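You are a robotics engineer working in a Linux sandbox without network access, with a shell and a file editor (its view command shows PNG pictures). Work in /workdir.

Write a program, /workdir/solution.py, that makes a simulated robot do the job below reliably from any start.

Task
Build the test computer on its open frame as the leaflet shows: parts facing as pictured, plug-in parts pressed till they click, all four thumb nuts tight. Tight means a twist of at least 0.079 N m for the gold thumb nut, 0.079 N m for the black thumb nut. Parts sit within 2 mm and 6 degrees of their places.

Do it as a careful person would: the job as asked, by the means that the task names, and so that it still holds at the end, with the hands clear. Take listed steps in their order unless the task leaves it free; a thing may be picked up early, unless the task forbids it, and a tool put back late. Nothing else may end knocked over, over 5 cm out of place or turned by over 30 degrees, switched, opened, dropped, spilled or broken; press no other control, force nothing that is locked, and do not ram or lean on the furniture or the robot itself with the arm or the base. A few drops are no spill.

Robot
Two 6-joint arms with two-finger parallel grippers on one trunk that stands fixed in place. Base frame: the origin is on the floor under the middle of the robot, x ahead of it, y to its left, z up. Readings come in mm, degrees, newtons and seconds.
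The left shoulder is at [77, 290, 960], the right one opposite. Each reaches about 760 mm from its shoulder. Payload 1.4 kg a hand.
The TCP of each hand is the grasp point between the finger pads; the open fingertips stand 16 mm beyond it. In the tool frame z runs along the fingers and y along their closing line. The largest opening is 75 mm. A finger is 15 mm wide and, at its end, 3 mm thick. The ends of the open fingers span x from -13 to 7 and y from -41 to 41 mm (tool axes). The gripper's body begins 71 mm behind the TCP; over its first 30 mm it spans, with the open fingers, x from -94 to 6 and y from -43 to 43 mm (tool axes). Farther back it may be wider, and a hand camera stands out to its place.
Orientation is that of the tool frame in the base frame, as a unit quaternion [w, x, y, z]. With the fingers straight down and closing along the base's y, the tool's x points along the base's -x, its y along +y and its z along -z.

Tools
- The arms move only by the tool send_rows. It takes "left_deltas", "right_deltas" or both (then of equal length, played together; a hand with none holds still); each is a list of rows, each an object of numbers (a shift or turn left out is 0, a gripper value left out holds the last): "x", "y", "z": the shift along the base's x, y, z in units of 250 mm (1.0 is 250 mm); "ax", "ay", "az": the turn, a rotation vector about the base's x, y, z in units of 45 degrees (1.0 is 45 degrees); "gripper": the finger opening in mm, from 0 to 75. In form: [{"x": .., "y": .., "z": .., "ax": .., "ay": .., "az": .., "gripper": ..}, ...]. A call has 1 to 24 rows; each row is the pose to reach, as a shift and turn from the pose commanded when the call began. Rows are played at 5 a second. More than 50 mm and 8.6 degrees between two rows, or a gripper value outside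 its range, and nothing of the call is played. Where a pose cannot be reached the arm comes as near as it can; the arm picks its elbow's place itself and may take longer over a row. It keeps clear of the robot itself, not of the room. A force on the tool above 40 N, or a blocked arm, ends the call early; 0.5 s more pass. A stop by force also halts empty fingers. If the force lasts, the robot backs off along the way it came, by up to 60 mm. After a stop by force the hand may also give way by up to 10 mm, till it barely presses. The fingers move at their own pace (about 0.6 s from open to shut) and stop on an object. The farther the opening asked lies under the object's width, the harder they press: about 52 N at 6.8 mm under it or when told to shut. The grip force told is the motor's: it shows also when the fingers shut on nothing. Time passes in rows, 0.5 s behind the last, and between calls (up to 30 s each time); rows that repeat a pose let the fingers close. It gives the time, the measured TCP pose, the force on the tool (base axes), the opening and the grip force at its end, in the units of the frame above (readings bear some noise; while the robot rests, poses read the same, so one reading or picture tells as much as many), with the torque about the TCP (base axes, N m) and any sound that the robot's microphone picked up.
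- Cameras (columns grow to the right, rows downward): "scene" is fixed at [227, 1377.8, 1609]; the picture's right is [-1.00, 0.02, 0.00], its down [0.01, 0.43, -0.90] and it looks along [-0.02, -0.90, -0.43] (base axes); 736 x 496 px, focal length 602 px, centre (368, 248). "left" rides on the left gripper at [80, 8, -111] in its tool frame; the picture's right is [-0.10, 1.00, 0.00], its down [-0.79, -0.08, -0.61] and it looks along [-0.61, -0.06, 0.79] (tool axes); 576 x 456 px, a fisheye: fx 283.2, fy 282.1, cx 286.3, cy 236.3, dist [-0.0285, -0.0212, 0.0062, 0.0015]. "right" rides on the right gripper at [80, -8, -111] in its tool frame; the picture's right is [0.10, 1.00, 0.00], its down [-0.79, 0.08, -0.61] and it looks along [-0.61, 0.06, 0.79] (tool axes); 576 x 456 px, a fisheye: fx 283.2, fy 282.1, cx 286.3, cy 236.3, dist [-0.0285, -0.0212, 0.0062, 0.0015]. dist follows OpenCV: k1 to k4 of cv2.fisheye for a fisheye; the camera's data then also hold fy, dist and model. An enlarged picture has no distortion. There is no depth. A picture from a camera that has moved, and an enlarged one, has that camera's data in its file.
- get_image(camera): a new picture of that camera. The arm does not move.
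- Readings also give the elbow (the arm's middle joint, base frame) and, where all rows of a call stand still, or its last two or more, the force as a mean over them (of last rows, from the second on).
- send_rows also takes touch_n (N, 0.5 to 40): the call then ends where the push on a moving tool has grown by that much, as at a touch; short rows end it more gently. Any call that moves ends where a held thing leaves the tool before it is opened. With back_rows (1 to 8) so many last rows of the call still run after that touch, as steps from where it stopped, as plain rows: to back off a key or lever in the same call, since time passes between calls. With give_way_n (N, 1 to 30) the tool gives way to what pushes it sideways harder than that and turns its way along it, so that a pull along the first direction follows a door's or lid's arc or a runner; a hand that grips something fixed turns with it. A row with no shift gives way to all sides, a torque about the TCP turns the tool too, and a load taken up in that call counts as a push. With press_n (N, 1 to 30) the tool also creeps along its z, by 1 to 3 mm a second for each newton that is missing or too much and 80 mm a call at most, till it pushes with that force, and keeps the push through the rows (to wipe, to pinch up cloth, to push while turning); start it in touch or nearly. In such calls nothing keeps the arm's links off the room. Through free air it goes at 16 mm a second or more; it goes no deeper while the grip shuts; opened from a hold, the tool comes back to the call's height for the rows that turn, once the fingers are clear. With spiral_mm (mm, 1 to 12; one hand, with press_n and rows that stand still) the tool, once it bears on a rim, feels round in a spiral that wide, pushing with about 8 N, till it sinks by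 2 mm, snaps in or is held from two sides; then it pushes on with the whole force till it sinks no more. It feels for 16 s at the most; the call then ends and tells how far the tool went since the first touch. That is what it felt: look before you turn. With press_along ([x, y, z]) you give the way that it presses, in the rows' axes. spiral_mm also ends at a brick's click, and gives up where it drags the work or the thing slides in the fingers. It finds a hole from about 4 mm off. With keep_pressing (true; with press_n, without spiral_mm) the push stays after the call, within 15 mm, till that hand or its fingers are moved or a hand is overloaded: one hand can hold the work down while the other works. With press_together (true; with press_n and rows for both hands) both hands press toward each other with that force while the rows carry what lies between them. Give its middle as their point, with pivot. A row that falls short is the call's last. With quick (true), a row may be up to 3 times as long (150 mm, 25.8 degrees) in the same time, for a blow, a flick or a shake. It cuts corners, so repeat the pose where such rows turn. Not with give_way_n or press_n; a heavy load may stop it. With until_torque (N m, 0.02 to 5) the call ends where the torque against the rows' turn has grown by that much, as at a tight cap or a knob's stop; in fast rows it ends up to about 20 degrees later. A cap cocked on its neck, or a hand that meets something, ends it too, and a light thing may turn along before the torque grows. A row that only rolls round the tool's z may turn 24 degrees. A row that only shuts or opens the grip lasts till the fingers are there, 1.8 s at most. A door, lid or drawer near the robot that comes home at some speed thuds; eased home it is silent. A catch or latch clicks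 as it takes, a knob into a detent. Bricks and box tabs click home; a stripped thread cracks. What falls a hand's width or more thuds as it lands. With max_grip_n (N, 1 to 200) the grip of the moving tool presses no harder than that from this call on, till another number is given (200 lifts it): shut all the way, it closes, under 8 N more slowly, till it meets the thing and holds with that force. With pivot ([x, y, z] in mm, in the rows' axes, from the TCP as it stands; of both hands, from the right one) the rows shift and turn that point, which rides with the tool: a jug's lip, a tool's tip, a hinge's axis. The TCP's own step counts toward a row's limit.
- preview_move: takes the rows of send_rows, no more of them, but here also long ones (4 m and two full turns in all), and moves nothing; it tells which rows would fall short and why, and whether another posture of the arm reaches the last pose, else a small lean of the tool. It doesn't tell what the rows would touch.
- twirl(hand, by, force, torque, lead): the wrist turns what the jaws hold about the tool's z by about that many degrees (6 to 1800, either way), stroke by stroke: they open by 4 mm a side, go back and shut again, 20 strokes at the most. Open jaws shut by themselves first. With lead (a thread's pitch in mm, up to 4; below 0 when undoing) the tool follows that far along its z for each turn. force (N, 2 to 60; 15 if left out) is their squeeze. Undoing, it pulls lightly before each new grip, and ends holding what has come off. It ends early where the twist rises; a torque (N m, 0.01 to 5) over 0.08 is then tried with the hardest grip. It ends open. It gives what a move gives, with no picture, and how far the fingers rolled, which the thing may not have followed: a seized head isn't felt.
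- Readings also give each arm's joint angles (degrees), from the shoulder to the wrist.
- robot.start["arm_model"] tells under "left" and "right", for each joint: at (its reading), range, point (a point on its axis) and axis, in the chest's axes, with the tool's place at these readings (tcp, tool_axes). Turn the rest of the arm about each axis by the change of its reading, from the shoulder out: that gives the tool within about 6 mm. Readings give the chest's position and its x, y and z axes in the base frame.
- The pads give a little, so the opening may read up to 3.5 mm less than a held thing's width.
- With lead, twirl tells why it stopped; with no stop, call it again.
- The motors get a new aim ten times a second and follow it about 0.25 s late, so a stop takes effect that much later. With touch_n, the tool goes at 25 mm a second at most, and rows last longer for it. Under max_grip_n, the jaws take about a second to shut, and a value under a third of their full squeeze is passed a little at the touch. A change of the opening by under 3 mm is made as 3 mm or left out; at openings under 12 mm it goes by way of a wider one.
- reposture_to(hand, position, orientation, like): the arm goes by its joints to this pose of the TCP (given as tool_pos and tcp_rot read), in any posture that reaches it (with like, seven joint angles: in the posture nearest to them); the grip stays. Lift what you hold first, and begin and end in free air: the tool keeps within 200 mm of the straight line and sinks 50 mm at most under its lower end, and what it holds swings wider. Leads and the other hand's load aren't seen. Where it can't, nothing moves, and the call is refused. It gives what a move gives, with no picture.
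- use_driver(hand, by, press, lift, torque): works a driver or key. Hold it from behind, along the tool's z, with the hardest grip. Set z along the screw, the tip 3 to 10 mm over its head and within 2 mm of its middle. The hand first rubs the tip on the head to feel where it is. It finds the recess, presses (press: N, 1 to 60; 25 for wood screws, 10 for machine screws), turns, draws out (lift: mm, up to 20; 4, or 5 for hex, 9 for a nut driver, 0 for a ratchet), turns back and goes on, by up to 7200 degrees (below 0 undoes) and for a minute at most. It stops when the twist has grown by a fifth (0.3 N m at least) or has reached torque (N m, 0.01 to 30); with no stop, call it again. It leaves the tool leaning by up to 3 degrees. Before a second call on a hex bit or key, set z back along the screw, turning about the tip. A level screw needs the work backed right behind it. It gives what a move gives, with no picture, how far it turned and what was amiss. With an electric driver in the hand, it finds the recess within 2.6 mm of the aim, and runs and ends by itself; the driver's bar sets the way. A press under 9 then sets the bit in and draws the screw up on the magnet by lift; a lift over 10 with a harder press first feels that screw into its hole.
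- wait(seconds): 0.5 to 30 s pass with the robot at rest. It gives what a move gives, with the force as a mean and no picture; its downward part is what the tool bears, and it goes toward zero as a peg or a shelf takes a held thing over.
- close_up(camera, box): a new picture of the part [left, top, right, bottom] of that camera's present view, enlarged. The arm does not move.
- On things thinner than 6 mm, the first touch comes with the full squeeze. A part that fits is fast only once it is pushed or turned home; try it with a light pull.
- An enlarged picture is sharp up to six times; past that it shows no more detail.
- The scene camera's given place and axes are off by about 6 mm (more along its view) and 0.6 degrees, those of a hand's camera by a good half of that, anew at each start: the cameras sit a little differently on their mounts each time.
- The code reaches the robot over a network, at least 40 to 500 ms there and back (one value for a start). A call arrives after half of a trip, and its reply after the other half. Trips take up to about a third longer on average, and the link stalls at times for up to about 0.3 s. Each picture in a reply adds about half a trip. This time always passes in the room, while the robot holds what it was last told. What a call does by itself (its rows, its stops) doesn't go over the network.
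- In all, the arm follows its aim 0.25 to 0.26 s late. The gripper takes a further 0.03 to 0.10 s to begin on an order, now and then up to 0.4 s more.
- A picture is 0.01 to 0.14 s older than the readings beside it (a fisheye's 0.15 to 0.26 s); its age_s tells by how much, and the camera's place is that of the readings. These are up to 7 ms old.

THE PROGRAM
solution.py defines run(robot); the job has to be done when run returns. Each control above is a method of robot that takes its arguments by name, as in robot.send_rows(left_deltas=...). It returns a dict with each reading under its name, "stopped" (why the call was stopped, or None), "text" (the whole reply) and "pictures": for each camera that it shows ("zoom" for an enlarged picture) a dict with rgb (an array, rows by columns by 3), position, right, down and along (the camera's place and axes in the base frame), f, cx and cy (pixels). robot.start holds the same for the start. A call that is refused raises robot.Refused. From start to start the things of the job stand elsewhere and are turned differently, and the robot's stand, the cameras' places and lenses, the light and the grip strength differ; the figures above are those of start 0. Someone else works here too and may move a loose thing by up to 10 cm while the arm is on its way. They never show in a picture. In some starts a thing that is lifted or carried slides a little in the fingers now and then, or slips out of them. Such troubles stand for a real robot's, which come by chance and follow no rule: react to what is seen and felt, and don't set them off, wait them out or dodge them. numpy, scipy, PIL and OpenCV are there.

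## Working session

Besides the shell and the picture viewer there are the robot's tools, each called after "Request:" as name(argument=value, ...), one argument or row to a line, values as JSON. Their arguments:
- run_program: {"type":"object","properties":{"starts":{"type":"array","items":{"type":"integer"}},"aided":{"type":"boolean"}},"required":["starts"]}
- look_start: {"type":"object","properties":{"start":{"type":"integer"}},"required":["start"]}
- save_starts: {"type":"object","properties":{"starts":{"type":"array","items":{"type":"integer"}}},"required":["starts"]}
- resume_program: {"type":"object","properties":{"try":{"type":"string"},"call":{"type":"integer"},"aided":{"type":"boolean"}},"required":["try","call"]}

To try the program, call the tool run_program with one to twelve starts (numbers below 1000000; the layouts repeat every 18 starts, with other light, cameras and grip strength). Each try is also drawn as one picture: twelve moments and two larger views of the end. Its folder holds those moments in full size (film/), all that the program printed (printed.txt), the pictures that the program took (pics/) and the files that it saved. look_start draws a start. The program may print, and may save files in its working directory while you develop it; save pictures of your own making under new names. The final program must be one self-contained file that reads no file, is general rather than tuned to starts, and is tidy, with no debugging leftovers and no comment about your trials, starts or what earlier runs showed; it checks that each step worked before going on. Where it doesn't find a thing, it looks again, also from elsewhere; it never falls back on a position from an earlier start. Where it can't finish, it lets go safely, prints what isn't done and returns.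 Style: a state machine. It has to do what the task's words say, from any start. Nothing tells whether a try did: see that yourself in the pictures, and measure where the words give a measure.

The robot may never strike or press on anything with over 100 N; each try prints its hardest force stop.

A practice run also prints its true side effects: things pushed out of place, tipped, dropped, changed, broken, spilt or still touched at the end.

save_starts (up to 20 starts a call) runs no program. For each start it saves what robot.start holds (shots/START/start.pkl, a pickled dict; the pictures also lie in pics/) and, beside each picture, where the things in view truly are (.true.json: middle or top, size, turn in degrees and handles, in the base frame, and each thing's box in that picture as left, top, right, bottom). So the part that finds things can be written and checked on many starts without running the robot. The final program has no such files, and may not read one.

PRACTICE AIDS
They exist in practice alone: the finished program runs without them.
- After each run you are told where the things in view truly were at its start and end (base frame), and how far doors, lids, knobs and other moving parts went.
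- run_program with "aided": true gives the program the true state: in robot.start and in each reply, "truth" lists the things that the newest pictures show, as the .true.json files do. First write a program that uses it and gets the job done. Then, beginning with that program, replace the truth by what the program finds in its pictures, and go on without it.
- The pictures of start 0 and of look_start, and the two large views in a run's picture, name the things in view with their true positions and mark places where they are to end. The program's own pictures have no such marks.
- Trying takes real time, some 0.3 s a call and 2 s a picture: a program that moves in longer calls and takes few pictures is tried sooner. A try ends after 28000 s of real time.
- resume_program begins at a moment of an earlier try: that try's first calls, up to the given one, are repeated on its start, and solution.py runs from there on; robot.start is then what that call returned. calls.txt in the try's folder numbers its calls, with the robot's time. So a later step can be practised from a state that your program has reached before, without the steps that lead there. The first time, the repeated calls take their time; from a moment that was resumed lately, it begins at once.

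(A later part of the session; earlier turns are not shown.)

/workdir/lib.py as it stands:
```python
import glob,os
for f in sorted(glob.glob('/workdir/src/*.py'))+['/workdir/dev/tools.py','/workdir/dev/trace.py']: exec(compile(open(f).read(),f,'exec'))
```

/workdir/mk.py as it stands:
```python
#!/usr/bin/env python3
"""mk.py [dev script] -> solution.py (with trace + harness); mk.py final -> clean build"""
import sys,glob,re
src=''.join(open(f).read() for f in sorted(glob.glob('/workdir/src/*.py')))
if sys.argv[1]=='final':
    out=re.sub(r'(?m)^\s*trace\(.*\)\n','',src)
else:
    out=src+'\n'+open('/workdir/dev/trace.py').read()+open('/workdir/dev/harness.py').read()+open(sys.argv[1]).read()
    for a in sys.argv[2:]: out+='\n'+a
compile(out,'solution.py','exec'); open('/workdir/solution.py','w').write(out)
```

```bash
cd /workdir && cat dev/sim.py dev/go.py dev/harness.py sims.sh p.sh; cat /tmp/sim4.txt | cut -c1-170 | head -60
```

```text
"""ideal execution of the whole plan in a true layout: sim.py N.. """
exec(open('/workdir/lib.py').read())
import json,sys
TR['quiet']=True
NAMES={'bare mainboard':'mainboard','black thumb nut':'black nut','gold thumb nut':'gold nut','chipset heat sink':'heat sink','contact frame':'contact frame','cooler fan':'fan','open test frame':'frame','start button module':'button','tower cooler':'cooler'}
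MORE={4:[('gold nut',621,83)],6:[('gold nut',627,28),('gold nut',635,197)],8:[('gold nut',748,117),('black nut',735,46)]}
def truth(s):
    seen={}
    for c in ('scene','left','right'):
        for t in json.load(open(f'/workdir/shots/{s}/pics/000_{c}.true.json'))['things']: seen[(t['name'],tuple(t['centre']))]=t
    return list(seen.values())
class R0:
    Refused=type('Refused',(Exception,),{})
def world(s):
    R=R0(); R.start=pickle.load(open(f'/workdir/shots/{s}/start.pkl','rb')); job=Job(R); S=job.scene; T=truth(s)
    B=[t for t in T if 'mainboard' in t['name']][0]['centre']; Z=np.zeros((6,6))
    S.bench.put(pose((B[0],B[1],740)),Z)
    for th,(n,st,_) in zip(S.things,STORED): th.put(S.bench.pose@st,Z)
    for t in T:
        n=NAMES.get(t['name'])
        if n in(None,'mainboard'): continue
        th=[x for x in S.named(n) if x.local is None or 'nut' not in n]
        if not th: continue
        th=th[0]; A=rz(t['yaw']+90)@ry(-t['tilt']); mid=(-16,0,53) if n=='cooler' else th.shape.middle
        P=pose(np.array(t['centre'])-A@mid,A)
        if n=='frame' or 'nut' in n or n=='heat sink': P[2,3]=740 if t['centre'][2]-t['size'][2]/2<742 else 744
        th.put(P,Z)
    for n,x,y in MORE.get(s,()):
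        th=[x for x in S.named(n) if x.local is None]
        if th: th[0].put(pose((x,y,740)),Z)
    k=0
    for th in S.things:
        if th.local is None: print('  (missing',th.name,')'); th.put(pose((B[0]-150+40*k,B[1]+135,740))@th.kind.rests[0],Z); k+=1
    for a in S.arms: a.oriented=True; a.goal=a.resting.copy(); a.posture.q=a.resting.copy(); a.opening=75.
    job.state='choose'; job.lookouts=99
    return job
def at(arm,tool): arm.goal=within_range(arm.calibration.exact(tool)); arm.posture.q=arm.goal.copy()
def desc(arm,tool):
    q=arm.calibration.exact(tool); return '%s%.0f/%.0f'%(arm.side[0],(180-lean(tool))*(-1 if tool[2,0]>0.02 else 1),q[2])
def play(job,verbose=True,only=None):
    S=job.scene; K=job.skills; Z=np.zeros((6,6)); out=[]; n=0
    def goto(arm,tool,opening=None):
        o=S.arms[arm is S.arms[0]]
        if opening is not None: arm.opening=opening
        if o.load is None: o.goal=o.resting.copy(); o.posture.q=o.resting.copy()
        K.planner.way(arm,within_range(arm.calibration.exact(tool))); at(arm,tool)
    while job.steps and n<400:
        st,m,th=job.state,job.move,job.thing; n+=1
        try:
            if st in('choose','arrange','coax'):
                t=time.time(); job.state=getattr(job,st)(); t=time.time()-t
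                if t>8: out.append('[%s %.0fs]'%(st,t))
                continue
            job.state='choose'
            if st=='pick':
                goto(m.arm,raised(th.pose@m.grasp,K.headroom(th,m.grasp)),75.); out.append('\n  %s(%.0f): pick w%.0f %s'%(th.name,m.cost,m.width,desc(m.arm,th.pose@m.grasp)))
                at(m.arm,raised(th.pose@m.grasp,35)); th.put(inverse(m.grasp),Z,m.arm); th.width=m.arm.opening=m.width; m.arm.load=th
            elif st=='put_down' or st=='deliver' and isinstance(job.goal,Aside):
                goto(m.arm,raised(m.place,22)@m.grasp); out.append('down@%d,%d l%.0f %s'%(*m.place[:2,3],lean(m.place),desc(m.arm,m.place@m.grasp))); th.put(m.place,Z); m.arm.load=None; at(m.arm,raised(m.place@m.grasp,50))
            elif st=='hand_over':
                g=th.hand; goto(g,m.place@inverse(th.local)); out.append('over %s -> w%.0f %s'%(desc(g,m.place@inverse(th.local)),m.width,desc(m.arm,m.place@m.grasp)))
                goto(m.arm,m.place@m.grasp@pose((0,0,-55)),m.opening); at(m.arm,m.place@m.grasp); g.load=None; th.put(inverse(m.grasp),Z,m.arm); m.arm.load=th; th.width=m.arm.opening=m.width
                at(g,g.tool@pose((0,0,-55))); K.planner.way(g,g.resting); g.goal=g.resting.copy(); g.posture.q=g.resting.copy()
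            elif st=='deliver':
                seat=job.goal; seat.local=inverse(S.computer.pose)@m.place; goto(m.arm,raised(m.place,seat.rim+16)@m.grasp); out.append('SEAT %s gap%.0f'%(desc(m.arm,m.place@m.grasp),(m.opening-m.width)/2))
                if seat.plugged: out.append('%.0fN'%m.arm.strength(m.arm.calibration.exact(m.place@m.grasp),inverse(m.grasp)[:3,3]))
                if not seat.screwed:
                    o=K.other(m.arm); p=K.planner.vantage(o,th)
                    if p is None: out.append('NOWIT')
                    else: E=o.chain.tool(p[-1])@o.calibration.mount; o.lens.eye=E; out.append('wit%.1f/%.1f'%(abs(E[:3,2]@m.arm.tool[:3,1]),S.exposure(o.lens,th)))
                th.put(m.place,Z); m.arm.load=None; at(m.arm,raised(m.place@m.grasp,50))
                if seat.screwed: _,e,a=max((K.strokes(x,th,seat) for x in S.arms),key=lambda o:o[0]); out.append('stroke%d tilt%.0f'%(a,180-lean(e)))
                elif len(seat.forces)!=1:
                    try: a,g,o=K.planner.prod(th,0); out.append('prod '+desc(a,th.pose@g)+'=%.0fN'%a.strength(a.calibration.exact(th.pose@g),(0,0,TIP)))
                    except Trouble: out.append('NOPROD')
                K.join(th,seat); job.steps.pop(0); job.coaxings=0
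            elif st=='draw': S.computer.put(m.place,Z); out.append('draw%d'%norm(m.shift))
            elif st=='drag':
                goto(m.arm,raised(th.pose@m.grasp,30),m.opening); out.append('\n  drag %s %s o%d %s'%(th.name,m.shift[:2].round(),m.opening,desc(m.arm,th.pose@m.grasp))); th.put(m.place,Z); at(m.arm,raised(m.place@m.grasp,45))
            elif st=='tip_up':
                tools=m.place@tipping_path(m.grasp)[0]; out.append('tip@%d,%d h%d flip%d %s'%(*(m.place-S.bench.pose)[:2,3],heading(m.place),m.grasp,desc(m.arm,tools[0]))); goto(m.arm,raised(tools[0],40),m.opening)
                th.put(m.place@pose((8.5,0,40),rz(0 if th.pose[2,0]>0 else 180)),Z); at(m.arm,raised(tools[-1],45))
            else: raise Trouble('state '+st)
        except Trouble as e:
            out.append('\n  !!! %s %s: %s'%(st,job.thing and job.thing.name,e)); job.state='choose'; job.coaxings=0
            if job.pulls: job.pulls=0; continue
            seat=job.steps.pop(0)
            for a in S.arms:
                a.load=None; a.goal=a.resting.copy(); a.posture.q=a.resting.copy()
            if job.thing in S.things: K.join(job.thing,seat)
    return ' '.join(out)
if __name__=='__main__':
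    for s in map(int,sys.argv[1:]):
        t=time.time(); job=world(s); txt=play(job); open('/tmp/sim%d.txt'%s,'w').write('L%d %.0fs frame@%s\n%s\n'%(s,time.time()-t,job.scene.computer.pose[:2,3].round(),txt))
OPT={}
def run(robot):
    if 'at' in OPT:
        robot,job=restore(robot,*(which(robot,OPT['at']) if isinstance(OPT['at'],list) else OPT['at'])); fresh(job)
        if 'state' in OPT: job.state=OPT['state']
        if 'prep' in OPT: OPT['prep'](job)
    else:
        robot=Proxy(robot); job=Job(robot)
    drive(robot,job,until=OPT.get('until'),stop_on_trouble=OPT.get('stop',False),skip=OPT.get('skip',()),patience=OPT.get('patience',99),cap=OPT.get('cap',4200))
import io, sys, types
class Proxy:
    def __init__(s,robot,n=0): s.t=0; s.text=robot.start.get('text',''); s._r=robot; s.n=n; s.start=robot.start; s.Refused=robot.Refused
    def __getattr__(s,name):
        if name.startswith('_'): raise AttributeError(name)
        f=getattr(s._r,name)
        def g(**k):
            s.n+=1; r=f(**k); s.t=r.get('t',s.t); s.text=r.get('text','')
            h=[l for l in r.get('text','').splitlines() if l.startswith('heard')]
            if h or r.get('stopped') or 'out of reach' in r.get('text',''): print('   #%d %s %s %s'%(s.n,name,h,r.get('stopped')),[l for l in r['text'].splitlines() if 'reach' in l or 'body' in l])
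            return r
        return g
G=globals()
class Pk(pickle.Pickler):
    def persistent_id(s,o):
        if isinstance(o,Proxy): return 'robot'
        if isinstance(o,type) and G.get(o.__name__) is o and o.__module__==G['__name__']: return 'class:'+o.__name__
        if 'Kind' in G and isinstance(o,Kind) and getattr(o,'key',None): return 'kind:'+o.key
        if isinstance(o,np.ndarray) and o.size>200000: return 'none'
        if isinstance(o,Relief): return 'none'
class Up(pickle.Unpickler):
    def persistent_load(s,p):
        if p=='robot': return s.robot
        if p=='none': return None
        if p.startswith('kind:'): return s.kinds[p[5:]]
        return G[p[6:]]
def save(robot,obj,tag=''):
    for n,k in obj.scene.kinds.items(): k.key=n
    with open('ck%04d.pkl'%robot.n,'wb') as f: Pk(f).dump((obj,TR['n']))
    open('ck%04d.txt'%robot.n,'w').write(robot.text)
    print('== checkpoint',robot.n,tag)
def restore(robot,run,call):
    robot=Proxy(robot,call)
    u=Up(open(glob.glob('/workdir/runs/%s*/ck%04d.pkl'%(run,call))[0],'rb')); u.robot=robot; u.kinds=catalogue()
    obj,TR['n']=u.load()
    sk=getattr(obj,'skills',obj); sk.planner.__dict__.pop('bare',None)
    for o,d in [(obj,dict(failed=None,start_afresh=False,hand=None,lookouts=20,coaxings=0))]+[(t,dict(last=None)) for t in obj.scene.things]+EXTRA(obj):
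        for k,v in d.items(): o.__dict__.setdefault(k,v)
    for t in obj.scene.things:
        if t is not obj.scene.computer: t.shape=t.kind.shape
    return robot,obj
import glob
def where(scene):
    for t in scene.things: print('  %-14s'%t.name,None if t.local is None else ((t.middle-scene.bench.pose[:3,3]).round(1).tolist(),round(heading(t.pose)),round(lean(t.pose))),t.seen)
def rel(K,thing,local):
    d=inverse(K.scene.computer.pose@local)@thing.pose; return 'rel %s %s'%(d[:3,3].round(2),turn_of(d).round(1))
def snap(K,A,points,margin=20):
    v=K.scene.zoom(A,points,margin); TR['n']+=1; cv2.imwrite('m%03d.jpg'%TR['n'],np.clip(v.rgb,0,255).astype(np.uint8)[::-1,::-1,::-1]); print('snap',TR['n'])

def drive(robot,job,until=None,stop_on_trouble=True,skip=(),patience=99,cap=4200):
    """runs the state machine with checkpoints"""
    t0=time.time()
    while job.state is not None:
        st=job.state
        if st=='choose' and job.troubles>=patience and job.steps:
            s=job.steps.pop(0); print('!!!! GIVING UP',s.name); job.troubles,job.searches,job.coaxings,job.shunned,job.start_afresh=0,0,0,[],True
            if s.name=='cooler': job.steps.pop(0)
        while job.state=='choose' and job.steps and job.steps[0].name in skip: job.steps.pop(0)
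        if st not in('choose',): save(robot,job,'%s %s t=%.0f real=%.0f'%(st,job.thing and job.thing.name,robot.t,time.time()-t0))
        if until and until(job): return
        if time.time()-t0>cap: print('!!!! TIME CAP'); return
        if st=='recover' and stop_on_trouble: return
        job.advance()
    print('END calls',robot.n,'t',robot.t,'real %.0f'%(time.time()-t0))
def fresh(job,keep=False):
    """new step definitions for a restored job"""
    new=seats(job.scene.computer); n=len(job.steps); 
    new=new[len(new)-n:]
    if n and job.goal is job.steps[0]:
        new[0].local=job.goal.local; new[0].__dict__.update({k:v for k,v in job.goal.__dict__.items() if k in('fast','started')}); job.goal=new[0]
    job.steps=new

def EXTRA(job): return [(a,dict(watching=False)) for a in job.arms]
def which(robot,options):
    """the (run, call) among some that this resumed start is"""
    best=None
    for run,call in options:
        lines=open(glob.glob('/workdir/runs/%s*/calls.txt'%run)[0]).read().splitlines()
        t=[float(l.split()[1]) for l in lines if l.split()[0]==str(call)]
        f=glob.glob('/workdir/runs/%s*/ck%04d.txt'%(run,call))
        if 't' in robot.start and t: d=abs(robot.start['t']-t[0])
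        elif f:
            import difflib; d=1-difflib.SequenceMatcher(None,open(f[0]).read(),robot.start.get('text','')).ratio()
        else: d=50
        if best is None or d<best[0]: best=d,run,call
    print('resuming',best); return best[1:]
#!/bin/bash
# shows only the unusual lines of the plan tests
for s in $@; do python3 - $s <<'PY'
import sys,re
L=open('/tmp/sim%s.txt'%sys.argv[1]).read().split('\n'); print(L[0])
out=[]
for l in L[1:]:
    m=re.match(r'\s*([a-z ]+)\((\d+)\)',l)
    if l.strip() and (not m or int(m.group(2))>=8 or 'NOPROD' in l or m.group(1) in('cooler','fan')): out.append(l.strip())
print('   '+'\n   '.join(out).replace('\n   drag',' | drag'))
PY
done
#!/bin/bash
# p.sh NNN [from-line] : printed log without good measurements
for d in runs/$1*; do echo "#### $d"; grep -v " meas .* ok \|^ \[" $d/printed.txt | tail -n +${2:-1} | cut -c1-${W:-140}; done
L4 35s frame@[433.  48.]

  heat sink(2): pick w20 r0/112 down@500,-230 l0 r0/78 
  gold nut(3): pick w14 r15/53 down@500,-180 l0 r15/86 draw35 
  mainboard(5): pick w27 l0/96 SEAT l0/89 gap5 wit0.3/0.9 
  gold nut(9): pick w14 l30/48 SEAT l30/141 gap7 stroke240 tilt0 
  gold nut(3): pick w14 r0/76 SEAT r0/76 gap7 stroke240 tilt0 
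  processor(5): pick w40 l0/125 SEAT l0/63 gap5 wit0.0/1.0 
  contact frame(4): pick w54 l0/122 SEAT l0/63 gap5 wit0.2/1.0 
  heat sink(10): pick w20 r30/71 SEAT r30/63 gap7 18N wit0.4/0.9 prod l0/89=41N 
  black nut(3): pick w14 l0/89 SEAT l0/67 gap7 stroke240 tilt0 
  black nut(4): pick w14 l15/143 SEAT l15/72 gap7 stroke230 tilt10 
  power module(3): pick w8 r15/131 SEAT r15/79 gap7 27N wit0.9/0.8 prod r0/51=32N 
  memory(3): pick w7 r3/120 SEAT r0/59 gap7 30N wit0.4/0.8 prod l0/82=43N 
  memory(5): pick w7 r3/123 SEAT r0/66 gap3 31N wit0.4/0.8 prod l0/87=46N 
  cooler(24): pick w37 r17/83 over r80/142 -> w36 l56/68 SEAT l-15/92 gap7 18N wit0.6/1.0 prod l10/62=33N 
  drag fan [12. 28.] o54 r0/116 tip@-167,-654 h90 flip-90 r20/97 
  fan(22): pick w25 r0/114 down@420,-420 l0 r0/105 
  fan(8): pick w25 r15/103 SEAT r15/53 gap7 wit0.4/1.0 prod l10/74=36N 
  drag button [-38. -32.] o0 l30/53 
  button(35): pick w16 r30/56 down@360,-419 l90 r30/128 
  button(19): pick w16 r-30/92 down@360,-430 l21 r39/128 
  button(4): pick w16 r-6/110 SEAT r15/104 gap7 33N wit0.9/0.3 prod r0/84=44N 
  drive(3): pick w7 r15/99 SEAT r15/81 gap7 23N wit0.9/0.7 prod r10/54=31N 
  card(10): pick w17 r30/122 SEAT r30/46 gap7 16N wit0.9/1.0 prod l10/86=37N
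```

```bash
cd /workdir && ./mk.py dev/go.py "OPT.update(skip=('gold nut','heat sink','button'),patience=2,cap=3000)" && export OMP_NUM_THREADS=1 && (nohup nice -n 19 python3 dev/sim.py 0 1 2 3 5 6 7 8 9 10 12 13 14 15 16 17 > /tmp/simlog.txt 2>&1 &) ; sleep 1
```

```text
(no output)
```

Request:
run_program(
  starts=[22,33],
)

```text
start 22: the program ran to its end; ended at 1743 s after 891 calls; force stops 2, the hardest at 45 N; side effects: none; picture: runs/045_start22/film.png
truly, at the start (base frame, mm): open test frame middle [456.0, 22.0, 756.0], turned -89.0 degrees; bare mainboard middle [515.0, 295.0, 776.0], turned -90.0 degrees; desktop processor middle [365.0, 355.0, 758.0], turned -90.0 degrees; contact frame middle [371.0, 266.0, 759.0], turned -92.0 degrees; gold thumb nut middle [621.0, 83.0, 747.0], turned 76.0 degrees; black thumb nut middle [309.0, 239.0, 747.0], turned 68.0 degrees; purple memory module middle [349.0, -210.0, 760.0], turned -90.0 degrees; gold thumb nut middle [316.0, 162.0, 747.0], turned -166.0 degrees; black thumb nut middle [300.0, -47.0, 747.0], turned -15.0 degrees; purple memory module middle [390.0, -210.0, 760.0], turned -90.0 degrees; chipset heat sink middle [324.0, -89.0, 749.0], turned 57.0 degrees; start button module middle [623.0, 2.0, 748.0], turned 107.0 degrees; plug-in power module middle [370.0, -327.0, 763.0], turned -90.0 degrees; tower cooler middle [547.0, -393.0, 769.0], turned 98.0 degrees; cooler fan middle [335.0, -436.0, 752.0], turned 166.0 degrees; slim graphics card middle [515.0, -330.0, 783.0], turned -90.0 degrees
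truly, at the end (base frame, mm): open test frame middle [446.0, 54.0, 756.0], turned -93.0 degrees; bare mainboard middle [446.0, 74.0, 777.0], turned -93.0 degrees; contact frame middle [462.0, 62.0, 772.0], turned -93.0 degrees; gold thumb nut middle [621.0, 83.0, 747.0], turned 76.0 degrees; black thumb nut middle [464.0, 103.0, 783.0], turned 33.0 degrees; purple memory module middle [384.0, 77.0, 781.0], turned -93.0 degrees; gold thumb nut middle [504.0, -181.0, 751.0], turned 150.0 degrees; purple memory module middle [403.0, 76.0, 781.0], turned -93.0 degrees; chipset heat sink middle [504.0, -231.0, 753.0], turned -180.0 degrees; start button module middle [623.0, 2.0, 748.0], turned 107.0 degrees; plug-in power module middle [439.0, -1.0, 784.0], turned -92.0 degrees; tower cooler middle [446.0, 62.0, 824.0], turned -93.0 degrees; cooler fan middle [470.0, -503.0, 756.0], turned -47.0 degrees; slim graphics card middle [466.0, 160.0, 803.0], turned -93.0 degrees; test drive middle [476.0, -48.0, 803.0], turned -93.0 degrees; yellow power lead middle [531.0, -529.0, 743.0]
al=2418
278 meas frame         ok  q0.56 s0.62 c0.51 n169 su1.1 tw[-0.7  0.7  0.2  0.1  0.1 -0. ] @[431.2  56.6 740.5]
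279 meas card*         ok  q0.56 s0.61 c0.51 n698 su1.8 tw[ 0.2  2.9 -4.  -6.4  0.7 -0.1] @[452.3 149.6 763.4]
inspect [-0.26 -1.48] -0.47 0.36
== checkpoint 856 press card t=1683 real=2420
280 meas frame         ok  q0.57 s0.59 c0.55 n192 su1.1 tw[ 0.2 -0.4  0.1 -0.1 -0.1 -0.1] @[432.2  55.4 740.3]
281 meas card          ok  q0.58 s0.62 c0.55 n683 su0.5 tw[ 0.1 -0.1 -0.1  0.   0.1 -0. ] @[452.3 149.6 763.4]
press 6.0 [ 3.27 -3.89  0.57] [-0.6 -0.3  4.8] 
press 14.0 [ 2.65 -4.94 -0.85] [-1.6  1.2 11.8] 
press 21.0 [ 2.33 -5.53 -2.02] [-1.5  0.2 18.9] 
press 27.0 [ 0.05 -4.85 -4.04] [-0.8  0.5 25.4] 
press 31.0 [-2.03 -3.93 -8.39] [-2.1  0.9 29.3] 
press 33.87 [-2.75 -3.91 -9.85] [-1.5  1.1 31.7] 
   #868 send_rows [] stopped in row 3 (left hand): the force on the tool passed its limit at 42 N (the readings are from after the stop); the commanded pose is now the measured one []
== checkpoint 871 check card t=1709 real=2455
282 meas frame         ok  q0.59 s0.61 c0.57 n158 su1.1 tw[-0.3  0.8  0.3  0.1  0.  -0. ] @[431.6  56.8 740.6]
283 meas card*         ok  q0.58 s0.61 c0.55 n694 su1.8 tw[ 0.1  3.  -3.7 -6.5  0.4  0.2] @[452.4 149.7 763.7]
inspect [-0.1  -1.48] 0.07 0.42
== checkpoint 873 press card t=1711 real=2457
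284 meas frame         ok  q0.57 s0.60 c0.54 n187 su0.9 tw[ 0.2 -0.3  0.4 -0.1 -0.  -0. ] @[432.2  55.5 740.6]
285 meas card          ok  q0.57 s0.62 c0.53 n688 su0.9 tw[ 0.1 -0.3 -0.1 -0.   0.1 -0.1] @[452.5 149.5 763.5]
press 6.0 [ 0.42 -2.95  0.65] [ 2.4 -0.7  6.3] 
press 14.0 [-0.4  -3.32 -0.67] [ 2.  -0.4 12.6] 
press 21.0 [-1.23 -4.13 -1.94] [ 2.4 -1.5 20.1] 
press 27.0 [-3.46 -3.91 -4.45] [-1.2  0.3 25.3] 
press 31.0 [-5.11 -3.93 -6.79] [ 3.6 -1.  30.6] 
press 34.32 [-6.23 -4.36 -9.71] [ 2.4 -0.1 32.4] 
   #885 send_rows [] stopped in row 3 (left hand): the force on the tool passed its limit at 45 N (the readings are from after the stop); the commanded pose is now the measured one []
== checkpoint 888 check card t=1737 real=2491
286 meas frame         ok  q0.58 s0.62 c0.53 n192 su1.1 tw[-0.5 -0.3  0.4 -0.   0.1 -0.1] @[431.3  55.6 740.7]
287 meas card*         ok  q0.57 s0.60 c0.54 n687 su1.7 tw[-0.1  2.8 -4.2 -6.1 -0.4  0.5] @[452.9 149.7 763.1]
inspect [ 0.33 -1.66] -0.9 0.27
Not sure: the card is down in its socket, but no click was heard
== checkpoint 890 finish card t=1738 real=2493
END calls 891 t 1742.9 real 2496

start 33: the program crashed; ended at 2029 s after 936 calls; force stops 0; side effects: none; picture: runs/045_start33/film.png
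truly, at the start (base frame, mm): open test frame middle [565.0, 42.0, 756.0], turned -83.0 degrees; bare mainboard middle [565.0, 295.0, 776.0], turned -90.0 degrees; desktop processor middle [415.0, 355.0, 758.0], turned -90.0 degrees; contact frame middle [415.0, 260.0, 759.0], turned -90.0 degrees; gold thumb nut middle [390.0, 88.0, 747.0], turned 122.0 degrees; black thumb nut middle [410.0, 138.0, 747.0], turned 46.0 degrees; purple memory module middle [399.0, -210.0, 760.0], turned -90.0 degrees; gold thumb nut middle [350.0, 191.0, 747.0], turned 159.0 degrees; black thumb nut middle [555.0, -111.0, 747.0], turned -166.0 degrees; purple memory module middle [440.0, -210.0, 760.0], turned -90.0 degrees; chipset heat sink middle [406.0, 24.0, 749.0], turned 64.0 degrees; start button module middle [680.0, -193.0, 748.0], turned 33.0 degrees; plug-in power module middle [420.0, -327.0, 763.0], turned -90.0 degrees; tower cooler middle [599.0, -180.0, 797.0], turned -90.0 degrees; cooler fan middle [791.0, -180.0, 752.0], turned -145.0 degrees; slim graphics card middle [565.0, -330.0, 783.0], turned -90.0 degrees
truly, at the end (base frame, mm): open test frame middle [424.0, 25.0, 756.0], turned -78.0 degrees; bare mainboard middle [565.0, 295.0, 776.0], turned -90.0 degrees; desktop processor middle [558.0, 134.0, 742.0], turned -135.0 degrees; contact frame middle [471.0, 32.0, 754.0], turned 83.0 degrees; gold thumb nut middle [452.0, 314.0, 751.0], turned -101.0 degrees; black thumb nut middle [382.0, 183.0, 747.0], turned -82.0 degrees; purple memory module middle [337.0, 30.0, 754.0], turned -78.0 degrees; gold thumb nut middle [471.0, -258.0, 751.0], turned 114.0 degrees; black thumb nut middle [555.0, -111.0, 747.0], turned -166.0 degrees; purple memory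 module middle [426.0, 23.0, 754.0], turned -97.0 degrees; chipset heat sink middle [471.0, -295.0, 753.0], turned 0.0 degrees; start button module middle [680.0, -193.0, 748.0], turned 33.0 degrees; plug-in power module middle [432.0, -50.0, 770.0], turned -80.0 degrees; tower cooler middle [421.0, 37.0, 811.0], turned -78.0 degrees; cooler fan middle [791.0, -180.0, 752.0], turned -145.0 degrees; slim graphics card middle [565.0, -330.0, 783.0], turned -90.0 degrees
1  -0.05 -0.1   0.08]
lower [-0.05  1.  ] [17.99 18.14] [ 0.8  0.2 -0.4] 
lower [-0.03 -0.36] [2.39 2.69] [-0.7 -0.6  2.6] 
bear 6 [-0.38 -0.6 ] [2.28 2.46] [-0.2  0.3  4. ] 
bear 12 [-1.3  -0.26] [1.73 1.77] [-1.2 -0.9 10.1] 
   #930 send_rows ['heard: snap'] None []
bear 18 [-2.48 -0.4 ] [0.83 1.26] [ 2.6 -0.9 17.6] heard: snap
== checkpoint 933 check drive t=2026 real=2287
309 meas frame         ok  q0.71 s0.68 c0.73 n467 su0.5 tw[ 0.   0.   0.3  0.  -0.   0. ] @[430.2  22.6 740.6]
310 meas drive         ok  q0.69 s0.75 c0.63 n236 su0.5 tw[0.  0.1 0.3 0.1 0.4 0. ] @[485.3 -68.7 751.8]
311 meas frame         ok  q0.75 s0.79 c0.72 n238 su0.5 tw[ 0.2 -0.   0.1 -0.   0.  -0. ] @[430.4  22.6 740.4]
312 meas drive         ok  q0.80 s0.90 c0.71 n96 su0.2 tw[ 0.   0.   0.1  0.  -0.1 -0. ] @[485.5 -68.7 751.8]
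inspect [-0.14  0.26] 0.18 0.49
Traceback (most recent call last):
  File "solution.py", line 3212, in run
    drive(robot,job,until=OPT.get('until'),stop_on_trouble=OPT.get('stop',False),skip=OPT.get('skip',()),patience=OPT.get('patience',99),cap=OPT.get('cap',4200))
    ~~~~~^^^^^^^^^^^^^^^^^^^^^^^^^^^^^^^^^^^^^^^^^^^^^^^^^^^^^^^^^^^^^^^^^^^^^^^^^^^^^^^^^^^^^^^^^^^^^^^^^^^^^^^^^^^^^^^^^^^^^^^^^^^^^^^^^^^^^^^^^^^^^^^^^^^^^^^^
  File "solution.py", line 3180, in drive
    job.advance()
    ~~~~~~~~~~~^^
  File "solution.py", line 2929, in advance
    self.state = getattr(self, self.state)()
                 ~~~~~~~~~~~~~~~~~~~~~~~~~^^
  File "solution.py", line 3068, in check
    self.skills.join(self.thing, seat)
    ~~~~~~~~~~~~~~~~^^^^^^^^^^^^^^^^^^
  File "solution.py", line 2906, in join
    computer.kind = Kind(computer.shape, GREEN, 0.0, rests=[pose()])
                    ~~~~^^^^^^^^^^^^^^^^^^^^^^^^^^^^^^^^^^^^^^^^^^^^
  File "solution.py", line 938, in __init__
    self.mark_at = marked[areas.argmax()].corners.mean(0) if areas.max() > 0.4 * areas.sum() else shape.middle
                                                             ~~~~~~~~~^^
ValueError: zero-size array to reduction operation maximum which has no identity
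```

```bash
cd /workdir && grep -E "^Trouble|GIVING|^choose|^coax|^inspect|Not |heard|stopped" runs/045_start22/printed.txt | cut -c1-130 | head -90
```

```text
choose heat sink pick right 1.38 33.4 [-0. -0. -1.] [310.2  -88.06 739.99]
choose heat sink deliver right 0.48 33.4 [-0. -0. -1.] [ 490. -230.  744.]
choose gold nut pick right 3.06 26.9 [ 0.13  0.22 -0.97] [302.35 163.56 740.02]
choose gold nut deliver right 0.62 26.9 [ 0.25  0.06 -0.97] [ 490.   -180.    744.02]
choose mainboard pick left 6.22 36.7 [-0.    0.26 -0.97] [501.87 296.47 761.55]
choose mainboard deliver left 1.74 40.7 [ 0.01  0.26 -0.96] [433.55  76.2  762.16]
inspect [0.59 0.54] -0.42 0.72
choose processor pick left 5.48 53.4 [ 0. -0. -1.] [351.81 356.39 755.99]
choose processor deliver left 2.13 49.4 [-0.  0. -1.] [448.86  64.01 765.91]
inspect [-0.02  0.29] -0.52 -0.07
choose contact frame pick left 4.34 67.4 [ 0.01 -0.   -1.  ] [358.35 267.05 755.71]
choose contact frame deliver left 2.16 63.4 [-0.  0. -1.] [449.44  63.77 768.01]
inspect [-0.12  0.39] 0.05 0.53
choose black nut pick left 3.03 26.9 [ 0. -0. -1.] [295.62 240.85 740.04]
choose black nut deliver left 1.41 26.9 [-0.  0. -1.] [451.25 105.63 774.93]
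inspect [ 0.08 -0.33] 0.54 0.54
choose black nut pick left 3.76 26.9 [ 0.15 -0.21 -0.97] [285.08 -45.38 740.07]
choose black nut deliver left 1.92 26.9 [ 0.19  0.17 -0.97] [447.22  21.33 775.08]
inspect [-0.33 -0.34] -0.83 -0.83
choose power module pick right 2.55 21.5 [ 0.26 -0.   -0.97] [ 356.65 -325.9   744.02]
choose power module deliver right 1.59 21.5 [ 0.25 -0.01 -0.97] [425.72   0.28 763.3 ]
Trouble in 'deliver': the power module does not go into its place
choose power module deliver right 3.8 21.5 [ 0.24  0.   -0.97] [425.6   -0.3  763.19]
   #375 send_rows ['heard: snap'] None []
bear 27 [-6.33 -2.56] [-6.73 -4.98] [ 1.4  1.4 22.5] heard: snap
inspect [-0.32 -0.46] 0.85 1.05
choose memory pick right 2.69 20.4 [ 0.02  0.25 -0.97] [ 376.78 -208.8   743.84]
choose memory deliver right 1.94 20.4 [ 0.01  0.26 -0.97] [389.36  77.43 763.57]
inspect [-0.75 -0.91] 1.93 2.31
   #435 send_rows ['heard: snap'] None []
press 31.0 [-2.27 -0.01 -3.47] [ 1.3 -0.5 28.8] heard: snap
inspect [ 0.91 -0.12] -1.81 -0.93
choose memory pick right 5.45 20.4 [-0.1 -0.  -1. ] [ 333.69 -208.61  744.02]
choose memory deliver right 3.92 12.4 [-0.01 -0.   -1.  ] [369.99  78.71 763.61]
   #466 send_rows ['heard: snap'] None []
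bear 27 [-5.45 -4.06] [-7.96 -5.65] [ 2.5  4.3 25.1] heard: snap
inspect [-0.18 -0.86] 0.62 0.95
choose cooler pick right 22.72 50.4 [ 0.28  0.1  -0.95] [ 496.13 -398.96  807.54]
choose cooler hand_over left 17.03 51.8 [-0.02 -0.83 -0.55] [433.11 -70.19 947.88]
choose cooler deliver left 2.93 49.2 [-0.02 -0.26 -0.96] [448.58  62.82 769.85]
inspect [0.3  0.39] 1.52 1.61
   #523 send_rows ['heard: snap'] None []
press 27.0 [-5.92  2.04 -3.69] [ 0.7  0.1 24.7] heard: snap
inspect [-0.43 -0.21] 0.15 0.36
choose fan
coax fan drag right -46.19 54.0 [13.61 27.94  0.  ] [ 333.8  -406.49  752.33]
choose fan
coax fan tip_up right 6.84 0.0 None [ 333.8  -358.49  744.  ]
choose fan pick right 22.22 38.4 [ 0.  0. -1.] [ 334.05 -351.26  783.15]
choose fan put_down right 21.2 38.4 [ 0. -0. -1.] [ 420. -420.  780.]
choose fan pick right 8.43 38.4 [-0.   -0.26 -0.97] [ 419.65 -418.94  780.  ]
choose fan deliver right 4.1 38.4 [ 0.01  0.26 -0.97] [414.89  64.14 838.07]
   #577 send_rows ['heard: thud'] stopped in row 10 (right hand): the held thing left the tool; the commanded pose is now the meas
Trouble in 'deliver': the right arm was stopped: stopped in row 10 (right hand): the held thing left the tool; the commanded pose 
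Trouble in 'search': no fan is to be seen
!!!! GIVING UP fan
choose drive pick right 2.9 20.4 [ 0.26  0.   -0.97] [ 482.01 -271.58  744.2 ]
choose drive deliver right 1.55 20.4 [ 0.25 -0.01 -0.97] [462.08 -47.17 751.49]
   #787 send_rows ['heard: snap'] None []
bear 18 [-4.79 -1.17] [-3.41 -2.1 ] [ 0.6  1.1 14.7] heard: snap
inspect [0.1  0.44] 0.39 0.5
choose card pick right 15.74 30.1 [ 0.7  -0.02 -0.71] [ 501.59 -336.96  744.14]
choose card deliver right 11.81 30.1 [ 0.7  -0.03 -0.71] [452.53 150.51 763.54]
inspect [ 0.01 -0.77] 0.76 3.79
inspect [-0.26 -1.48] -0.47 0.36
   #868 send_rows [] stopped in row 3 (left hand): the force on the tool passed its limit at 42 N (the readings are from after the
inspect [-0.1  -1.48] 0.07 0.42
   #885 send_rows [] stopped in row 3 (left hand): the force on the tool passed its limit at 45 N (the readings are from after the
inspect [ 0.33 -1.66] -0.9 0.27
Not sure: the card is down in its socket, but no click was heard
```

View /workdir/runs/045_start22/film.png

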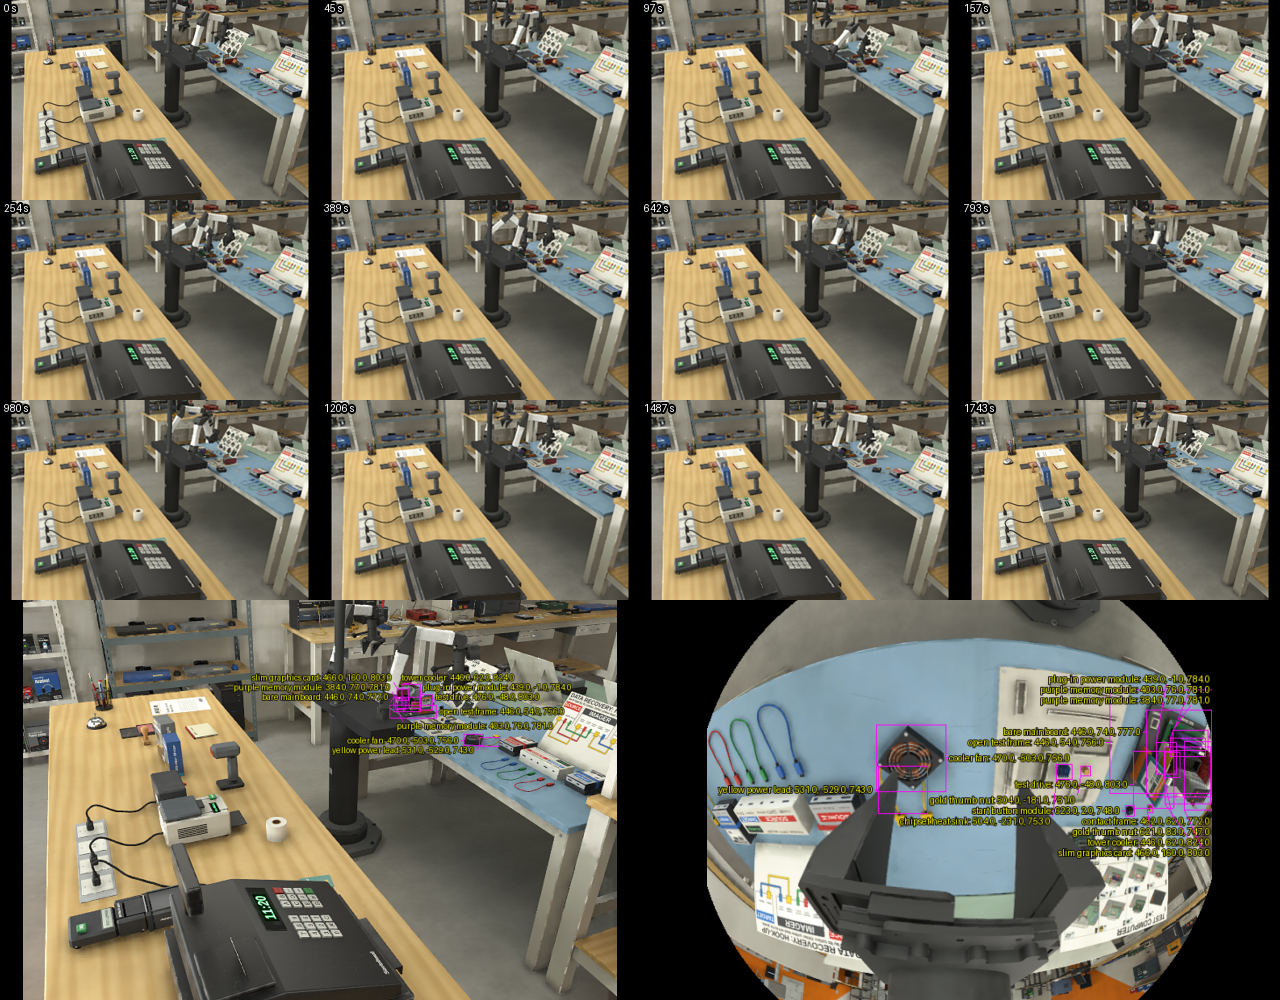

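```bash
cd /workdir && awk '/checkpoint .* deliver power/{f=1} /checkpoint .* pick memory/{f=0} f' runs/045_start22/printed.txt | cut -c1-120 | grep -v "meas frame .* ok" | head -80
```

```text
== checkpoint 306 deliver power module t=604 real=852
witness [ 13.29  27.9   89.36  55.24  65.93 -76.41]
088 meas power module  ok  q0.48 s0.47 c0.48 n290 su0.9 tw[ 0.4 -0.1  0.4 -0.5  0.1 -0.6] @[428.2  -0.2 790.8]
090 meas power module  ok  q0.59 s0.57 c0.60 n572 su1.5 tw[-0.7 -2.  -0.3 -0.1 -0.5  0.2] @[427.6  -2.4 790.5]
092 meas power module  ok  q0.48 s0.43 c0.52 n282 su0.5 tw[ 0.3  0.  -0.2 -0.1  0.1 -0. ] @[425.   -0.2 776.8]
094 meas power module  ok  q0.55 s0.52 c0.57 n480 su1.1 tw[-0.3 -1.  -0.3  0.  -0.3  0.5] @[424.6  -1.2 776.7]
hover [-0.63 -0.35] 13.95 14.1 [ 0.02  0.06  0.14 -0.34  0.05 -0.07]
lower [-0.27 -0.09] [9.9  9.95] [-0.5 -0.4  0.5] 
bear 4.0 [-0.6  -0.23] [9.13 9.18] [0.6 1.  3.1] 
stir [-0.38 -0.69] [8.23 8.59] [-0.1  0.5  3.9] 
witness None
096 meas power module  ok  q0.47 s0.42 c0.54 n291 su0.8 tw[-0.1  0.1  0.3 -0.2  0.1  0.1] @[425.   -0.3 772.2]
098 meas power module  ok  q0.52 s0.52 c0.52 n439 su0.8 tw[ 0.  -0.8 -0.4  0.  -0.   0.3] @[425.2  -1.1 771.7]
in touch [-0.23 -0.46] [8.73 8.99]
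100 meas power module  ok  q0.45 s0.41 c0.48 n289 su0.7 tw[-0.1  0.1  0.2 -0.1 -0.1  0.1] @[425.5  -0.8 775.7]
102 meas power module  ok  q0.54 s0.53 c0.55 n453 su0.7 tw[ 0.1 -0.8 -0.7  0.  -0.   0.2] @[425.7  -1.6 774.9]
hover [ 0.55 -0.86] 12.11 12.14 [ 0.13  0.03 -0.07  0.11  0.28  0.28]
hover [0.94 0.56] 14.54 14.66 [ 0.15  0.04  0.37 -0.29  0.26 -0.02]
lower [ 1.46 -0.06] [9.4  9.49] [-1.1  0.2  2.4] 
bear 4.0 [0.34 0.83] [8.57 8.78] [-0.1 -0.6  2.2] 
stir [0.79 0.21] [8.22 8.32] [-0.6  1.   2.3] 
witness None
104 meas power module  ok  q0.43 s0.40 c0.47 n287 su0.5 tw[-0.3  0.   0.2  0.  -0.  -0. ] @[425.9  -0.  771.7]
106 meas power module  ok  q0.55 s0.53 c0.57 n410 su0.7 tw[-0.5 -0.8  0.1  0.1  0.1  0.2] @[425.8  -0.8 771.6]
in touch [0.09 0.25] [8.83 8.94]
108 meas power module* ok  q0.47 s0.44 c0.50 n297 su1.4 tw[-2.6 -0.6  0.5 -0.5  2.  -1.5] @[422.7  -0.9 774.5]
110 meas power module  ok  q0.54 s0.53 c0.54 n428 su1.8 tw[ 2.4 -1.  -1.2  0.1 -1.6  0.2] @[425.8  -1.9 773.2]
hover [ 0.44 -1.3 ] 10.33 10.61 [-0.07 -0.26  0.18  0.07 -0.21 -0.11]
hover [-0.5  -1.36] 11.96 12.04 [-0.03  0.01 -0.18 -0.03 -0.27  0.02]
hover [-0.31  0.16] 12.65 12.77 [-0.07  0.14 -0.27  0.22 -0.11 -0.14]
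lower [-0.05  0.15] [9.08 9.2 ] [-1.1 -1.5  2.5] 
bear 4.0 [-0.38 -0.21] [8.77 8.8 ] [0.9 0.7 2.7] 
stir [-0.52 -0.13] [8.19 8.4 ] [0.9 0.  3.6] 
witness None
112 meas power module  ok  q0.51 s0.49 c0.52 n312 su1.1 tw[ 0.   0.1 -0.1  0.2  0.  -0.4] @[425.6  -0.6 771.7]
114 meas power module  ok  q0.54 s0.54 c0.55 n416 su0.9 tw[ 0.  -1.1 -0.5  0.1 -0.   0.2] @[425.6  -1.7 771.3]
in touch [-0.17 -0.4 ] [8.71 8.92]
116 meas power module  ok  q0.49 s0.47 c0.52 n303 su0.8 tw[ 0.   0.  -0.1  0.1 -0.1 -0.3] @[424.5  -0.5 774.9]
118 meas power module  ok  q0.56 s0.53 c0.59 n418 su1.0 tw[-0.  -1.1 -0.8  0.1 -0.   0.3] @[424.4  -1.5 774.2]
hover [-1.12 -0.33] 11.49 11.57 [-0.    0.03 -0.13 -0.04  0.04 -0.19]
hover [ 0.62 -0.07] 11.97 12.16 [-0.    0.   -0.17  0.33 -0.14  0.05]
lower [ 0.18 -0.33] [9.25 9.32] [-0.1 -0.9  1.8] 
bear 4.0 [-0.13 -0.4 ] [8.82 8.86] [0.1 0.7 2.9] 
stir [-0.24 -0.11] [8.24 8.59] [-0.3  0.3  2.6] 
witness None
120 meas power module  ok  q0.50 s0.48 c0.53 n294 su0.7 tw[-0.1 -0.  -0.1 -0.1  0.1 -0.3] @[425.6  -0.6 771.7]
122 meas power module  ok  q0.53 s0.52 c0.54 n417 su0.8 tw[-0.  -0.6  0.   0.1 -0.1  0.3] @[425.7  -1.2 771.8]
in touch [-0.08 -0.42] [8.86 9.13]
124 meas power module  ok  q0.46 s0.42 c0.50 n292 su0.8 tw[-0.  -0.  -0.  -0.  -0.1 -0.3] @[425.5  -0.5 776.2]
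126 meas power module  ok  q0.56 s0.53 c0.59 n430 su0.8 tw[ 0.  -0.6 -0.6  0.1  0.1  0.3] @[425.5  -1.1 775.6]
hover [-0.09 -0.17] 12.74 12.79 [ 0.07  0.17 -0.12  0.09  0.19  0.16]
lower [ 0.23 -0.31] [9.8  9.85] [-1.  -0.3  0.3] 
bear 4.0 [-0.44 -0.36] [9.11 9.25] [0.  0.3 0.9] 
stir [ 0.18 -0.68] [8.55 8.7 ] [-0.2  0.1  2. ] 
witness None
128 meas power module  ok  q0.50 s0.47 c0.54 n297 su1.2 tw[ 0.1  0.  -0.4 -0.1  0.1 -0.4] @[426.   -0.6 771.2]
130 meas power module  ok  q0.53 s0.52 c0.54 n400 su0.9 tw[-0.2 -1.1 -0.2  0.1  0.   0.2] @[425.7  -1.7 771.1]
in touch [-0.02 -0.34] [8.54 8.81]
Trouble in 'deliver': the power module does not go into its place
== checkpoint 354 recover power module t=702 real=1095
choose power module deliver right 3.8 21.5 [ 0.24  0.   -0.97] [425.6   -0.3  763.19]
== checkpoint 357 deliver power module t=711 real=1114
witness [ 13.38  28.01  89.07  55.27  66.01 -76.26]
132 meas power module  ok  q0.45 s0.43 c0.47 n292 su1.7 tw[ 0.3 -0.  -0.7 -0.1  0.3 -0.4] @[427.5  -1.4 790.4]
134 meas power module  ok  q0.59 s0.58 c0.59 n534 su1.1 tw[-0.1 -1.4 -0.3 -0.  -0.3  0.2] @[427.2  -2.9 790.5]
136 meas power module  ok  q0.47 s0.44 c0.49 n301 su0.8 tw[ 0.   0.1 -0.1  0.1 -0.1 -0.2] @[425.7   0.6 778. ]
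138 meas power module  ok  q0.55 s0.54 c0.57 n452 su0.8 tw[ 0.1 -1.  -0.7  0.  -0.   0.2] @[425.7  -0.5 777.4]
hover [0.05 1.02] 14.69 14.79 [-0.03  0.15  0.24 -0.35  0.05 -0.11]
hover [0.4  0.26] 12.25 12.38 [ 0.11 -0.14  0.16 -0.01  0.21  0.03]
lower [ 0.41 -0.57] [9.16 9.19] [-0.1 -0.3  1.9] 
bear 4.0 [-0.46  0.32] [8.54 8.66] [ 0.1 -1.   2.5] 
stir [-0.17 -0.51] [7.48 7.61] [-0.6 -0.6  2.2] 
lower [-0.03 -0.12] [7.38 7.42] [-0.1 -0.1  4.9] 
bear 6 [-0.14 -0.35] [6.96 7.07] [1.3 0.5 4.5] 
bear 12 [-1.88 -1.17] [4.76 5.41] [-0.7  0.5  9.2] 
bear 18 [-2.94 -1.4 ] [1.41 2.29] [ 1.4  0.6 16.7] 
bear 23 [-3.87 -1.73] [-1.25  0.05] [ 0.9  1.2 21. ] 
   #375 send_rows ['heard: snap'] None []
bear 27 [-6.33 -2.56] [-6.73 -4.98] [ 1.4  1.4 22.5] heard: snap
== checkpoint 378 check power module t=756 real=1210
```

```bash
cd /workdir && grep -E "^Trouble|GIVING|^choose|^coax|^inspect|Not |heard|stopped" runs/045_start33/printed.txt | cut -c1-120 | head -34
```

```text
choose black nut pick left 2.02 26.9 [-0.  0. -1.] [418.31 135.56 740.03]
choose black nut deliver left 0.43 26.9 [ 0.    0.01 -1.  ] [460.   210.   744.02]
choose gold nut pick left 2.09 26.9 [-0.  0. -1.] [399.71  83.43 740.02]
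choose gold nut deliver left 0.48 26.9 [-0. -0. -1.] [460.   310.   744.02]
choose heat sink pick right 3.99 33.4 [ 0.22  0.45 -0.87] [414.25  21.71 739.99]
choose heat sink deliver right 1.85 29.4 [ 0.5  -0.   -0.87] [ 480. -300.  744.]
   #217 send_rows [] stopped in row 9 (left hand): the arm was blocked; the commanded pose is now the measured one []
Trouble in 'draw': the left arm was stopped: stopped in row 9 (left hand): the arm was blocked; the commanded pose is no
Trouble in 'draw': the frame is not where it was
!!!! GIVING UP mainboard
choose gold nut pick right 5.22 26.9 [ 0.35  0.35 -0.87] [359.26 188.16 740.02]
choose gold nut deliver right 1.87 22.9 [ 0.5   0.   -0.86] [ 480.   -260.    744.02]
choose processor pick left 6.52 53.4 [-0. -0. -1.] [424.13 351.87 755.99]
choose processor deliver left 3.16 53.4 [-0.01 -0.   -1.  ] [447.33  33.49 765.92]
Trouble in 'deliver': the computer is not where it was
choose processor deliver left 2.82 53.4 [-0.  0. -1.] [446.43  33.39 765.92]
Trouble in 'deliver': the computer is not where it was
!!!! GIVING UP processor
choose processor deliver left 7.9 49.4 [ 0. -0. -1.] [570. 130. 740.]
choose contact frame pick left 4.09 67.4 [ 0.   -0.26 -0.97] [424.23 257.14 756.61]
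Trouble in 'pick': the contact frame is not between the fingers
choose contact frame pick left 4.43 67.4 [-0.01  0.26 -0.97] [426.19 257.35 757.61]
choose contact frame deliver left 1.7 67.4 [ 0.05 -0.26 -0.96] [447.32  34.07 767.96]
inspect [ 6.31 -6.87] -17.35 -17.14
Trouble in 'check': the contact frame does not sit right
!!!! GIVING UP contact frame
choose black nut pick left 3.06 26.9 [ 0.  0. -1.] [459.52 210.99 744.02]
choose black nut deliver left 1.48 26.9 [-0.01 -0.   -1.  ] [437.77  74.88 775.13]
Trouble in 'deliver': the computer is not where it was
choose black nut deliver left 1.39 26.9 [ 0.   -0.02 -1.  ] [437.95  75.3  774.93]
Trouble in 'deliver': the computer is not where it was
!!!! GIVING UP black nut
choose black nut deliver left 0.38 26.9 [ 0.01  0.01 -1.  ] [430.   320.   744.02]
choose black nut pick left 4.03 26.9 [ 0.13  0.22 -0.97] [429.84 319.86 744.02]
```

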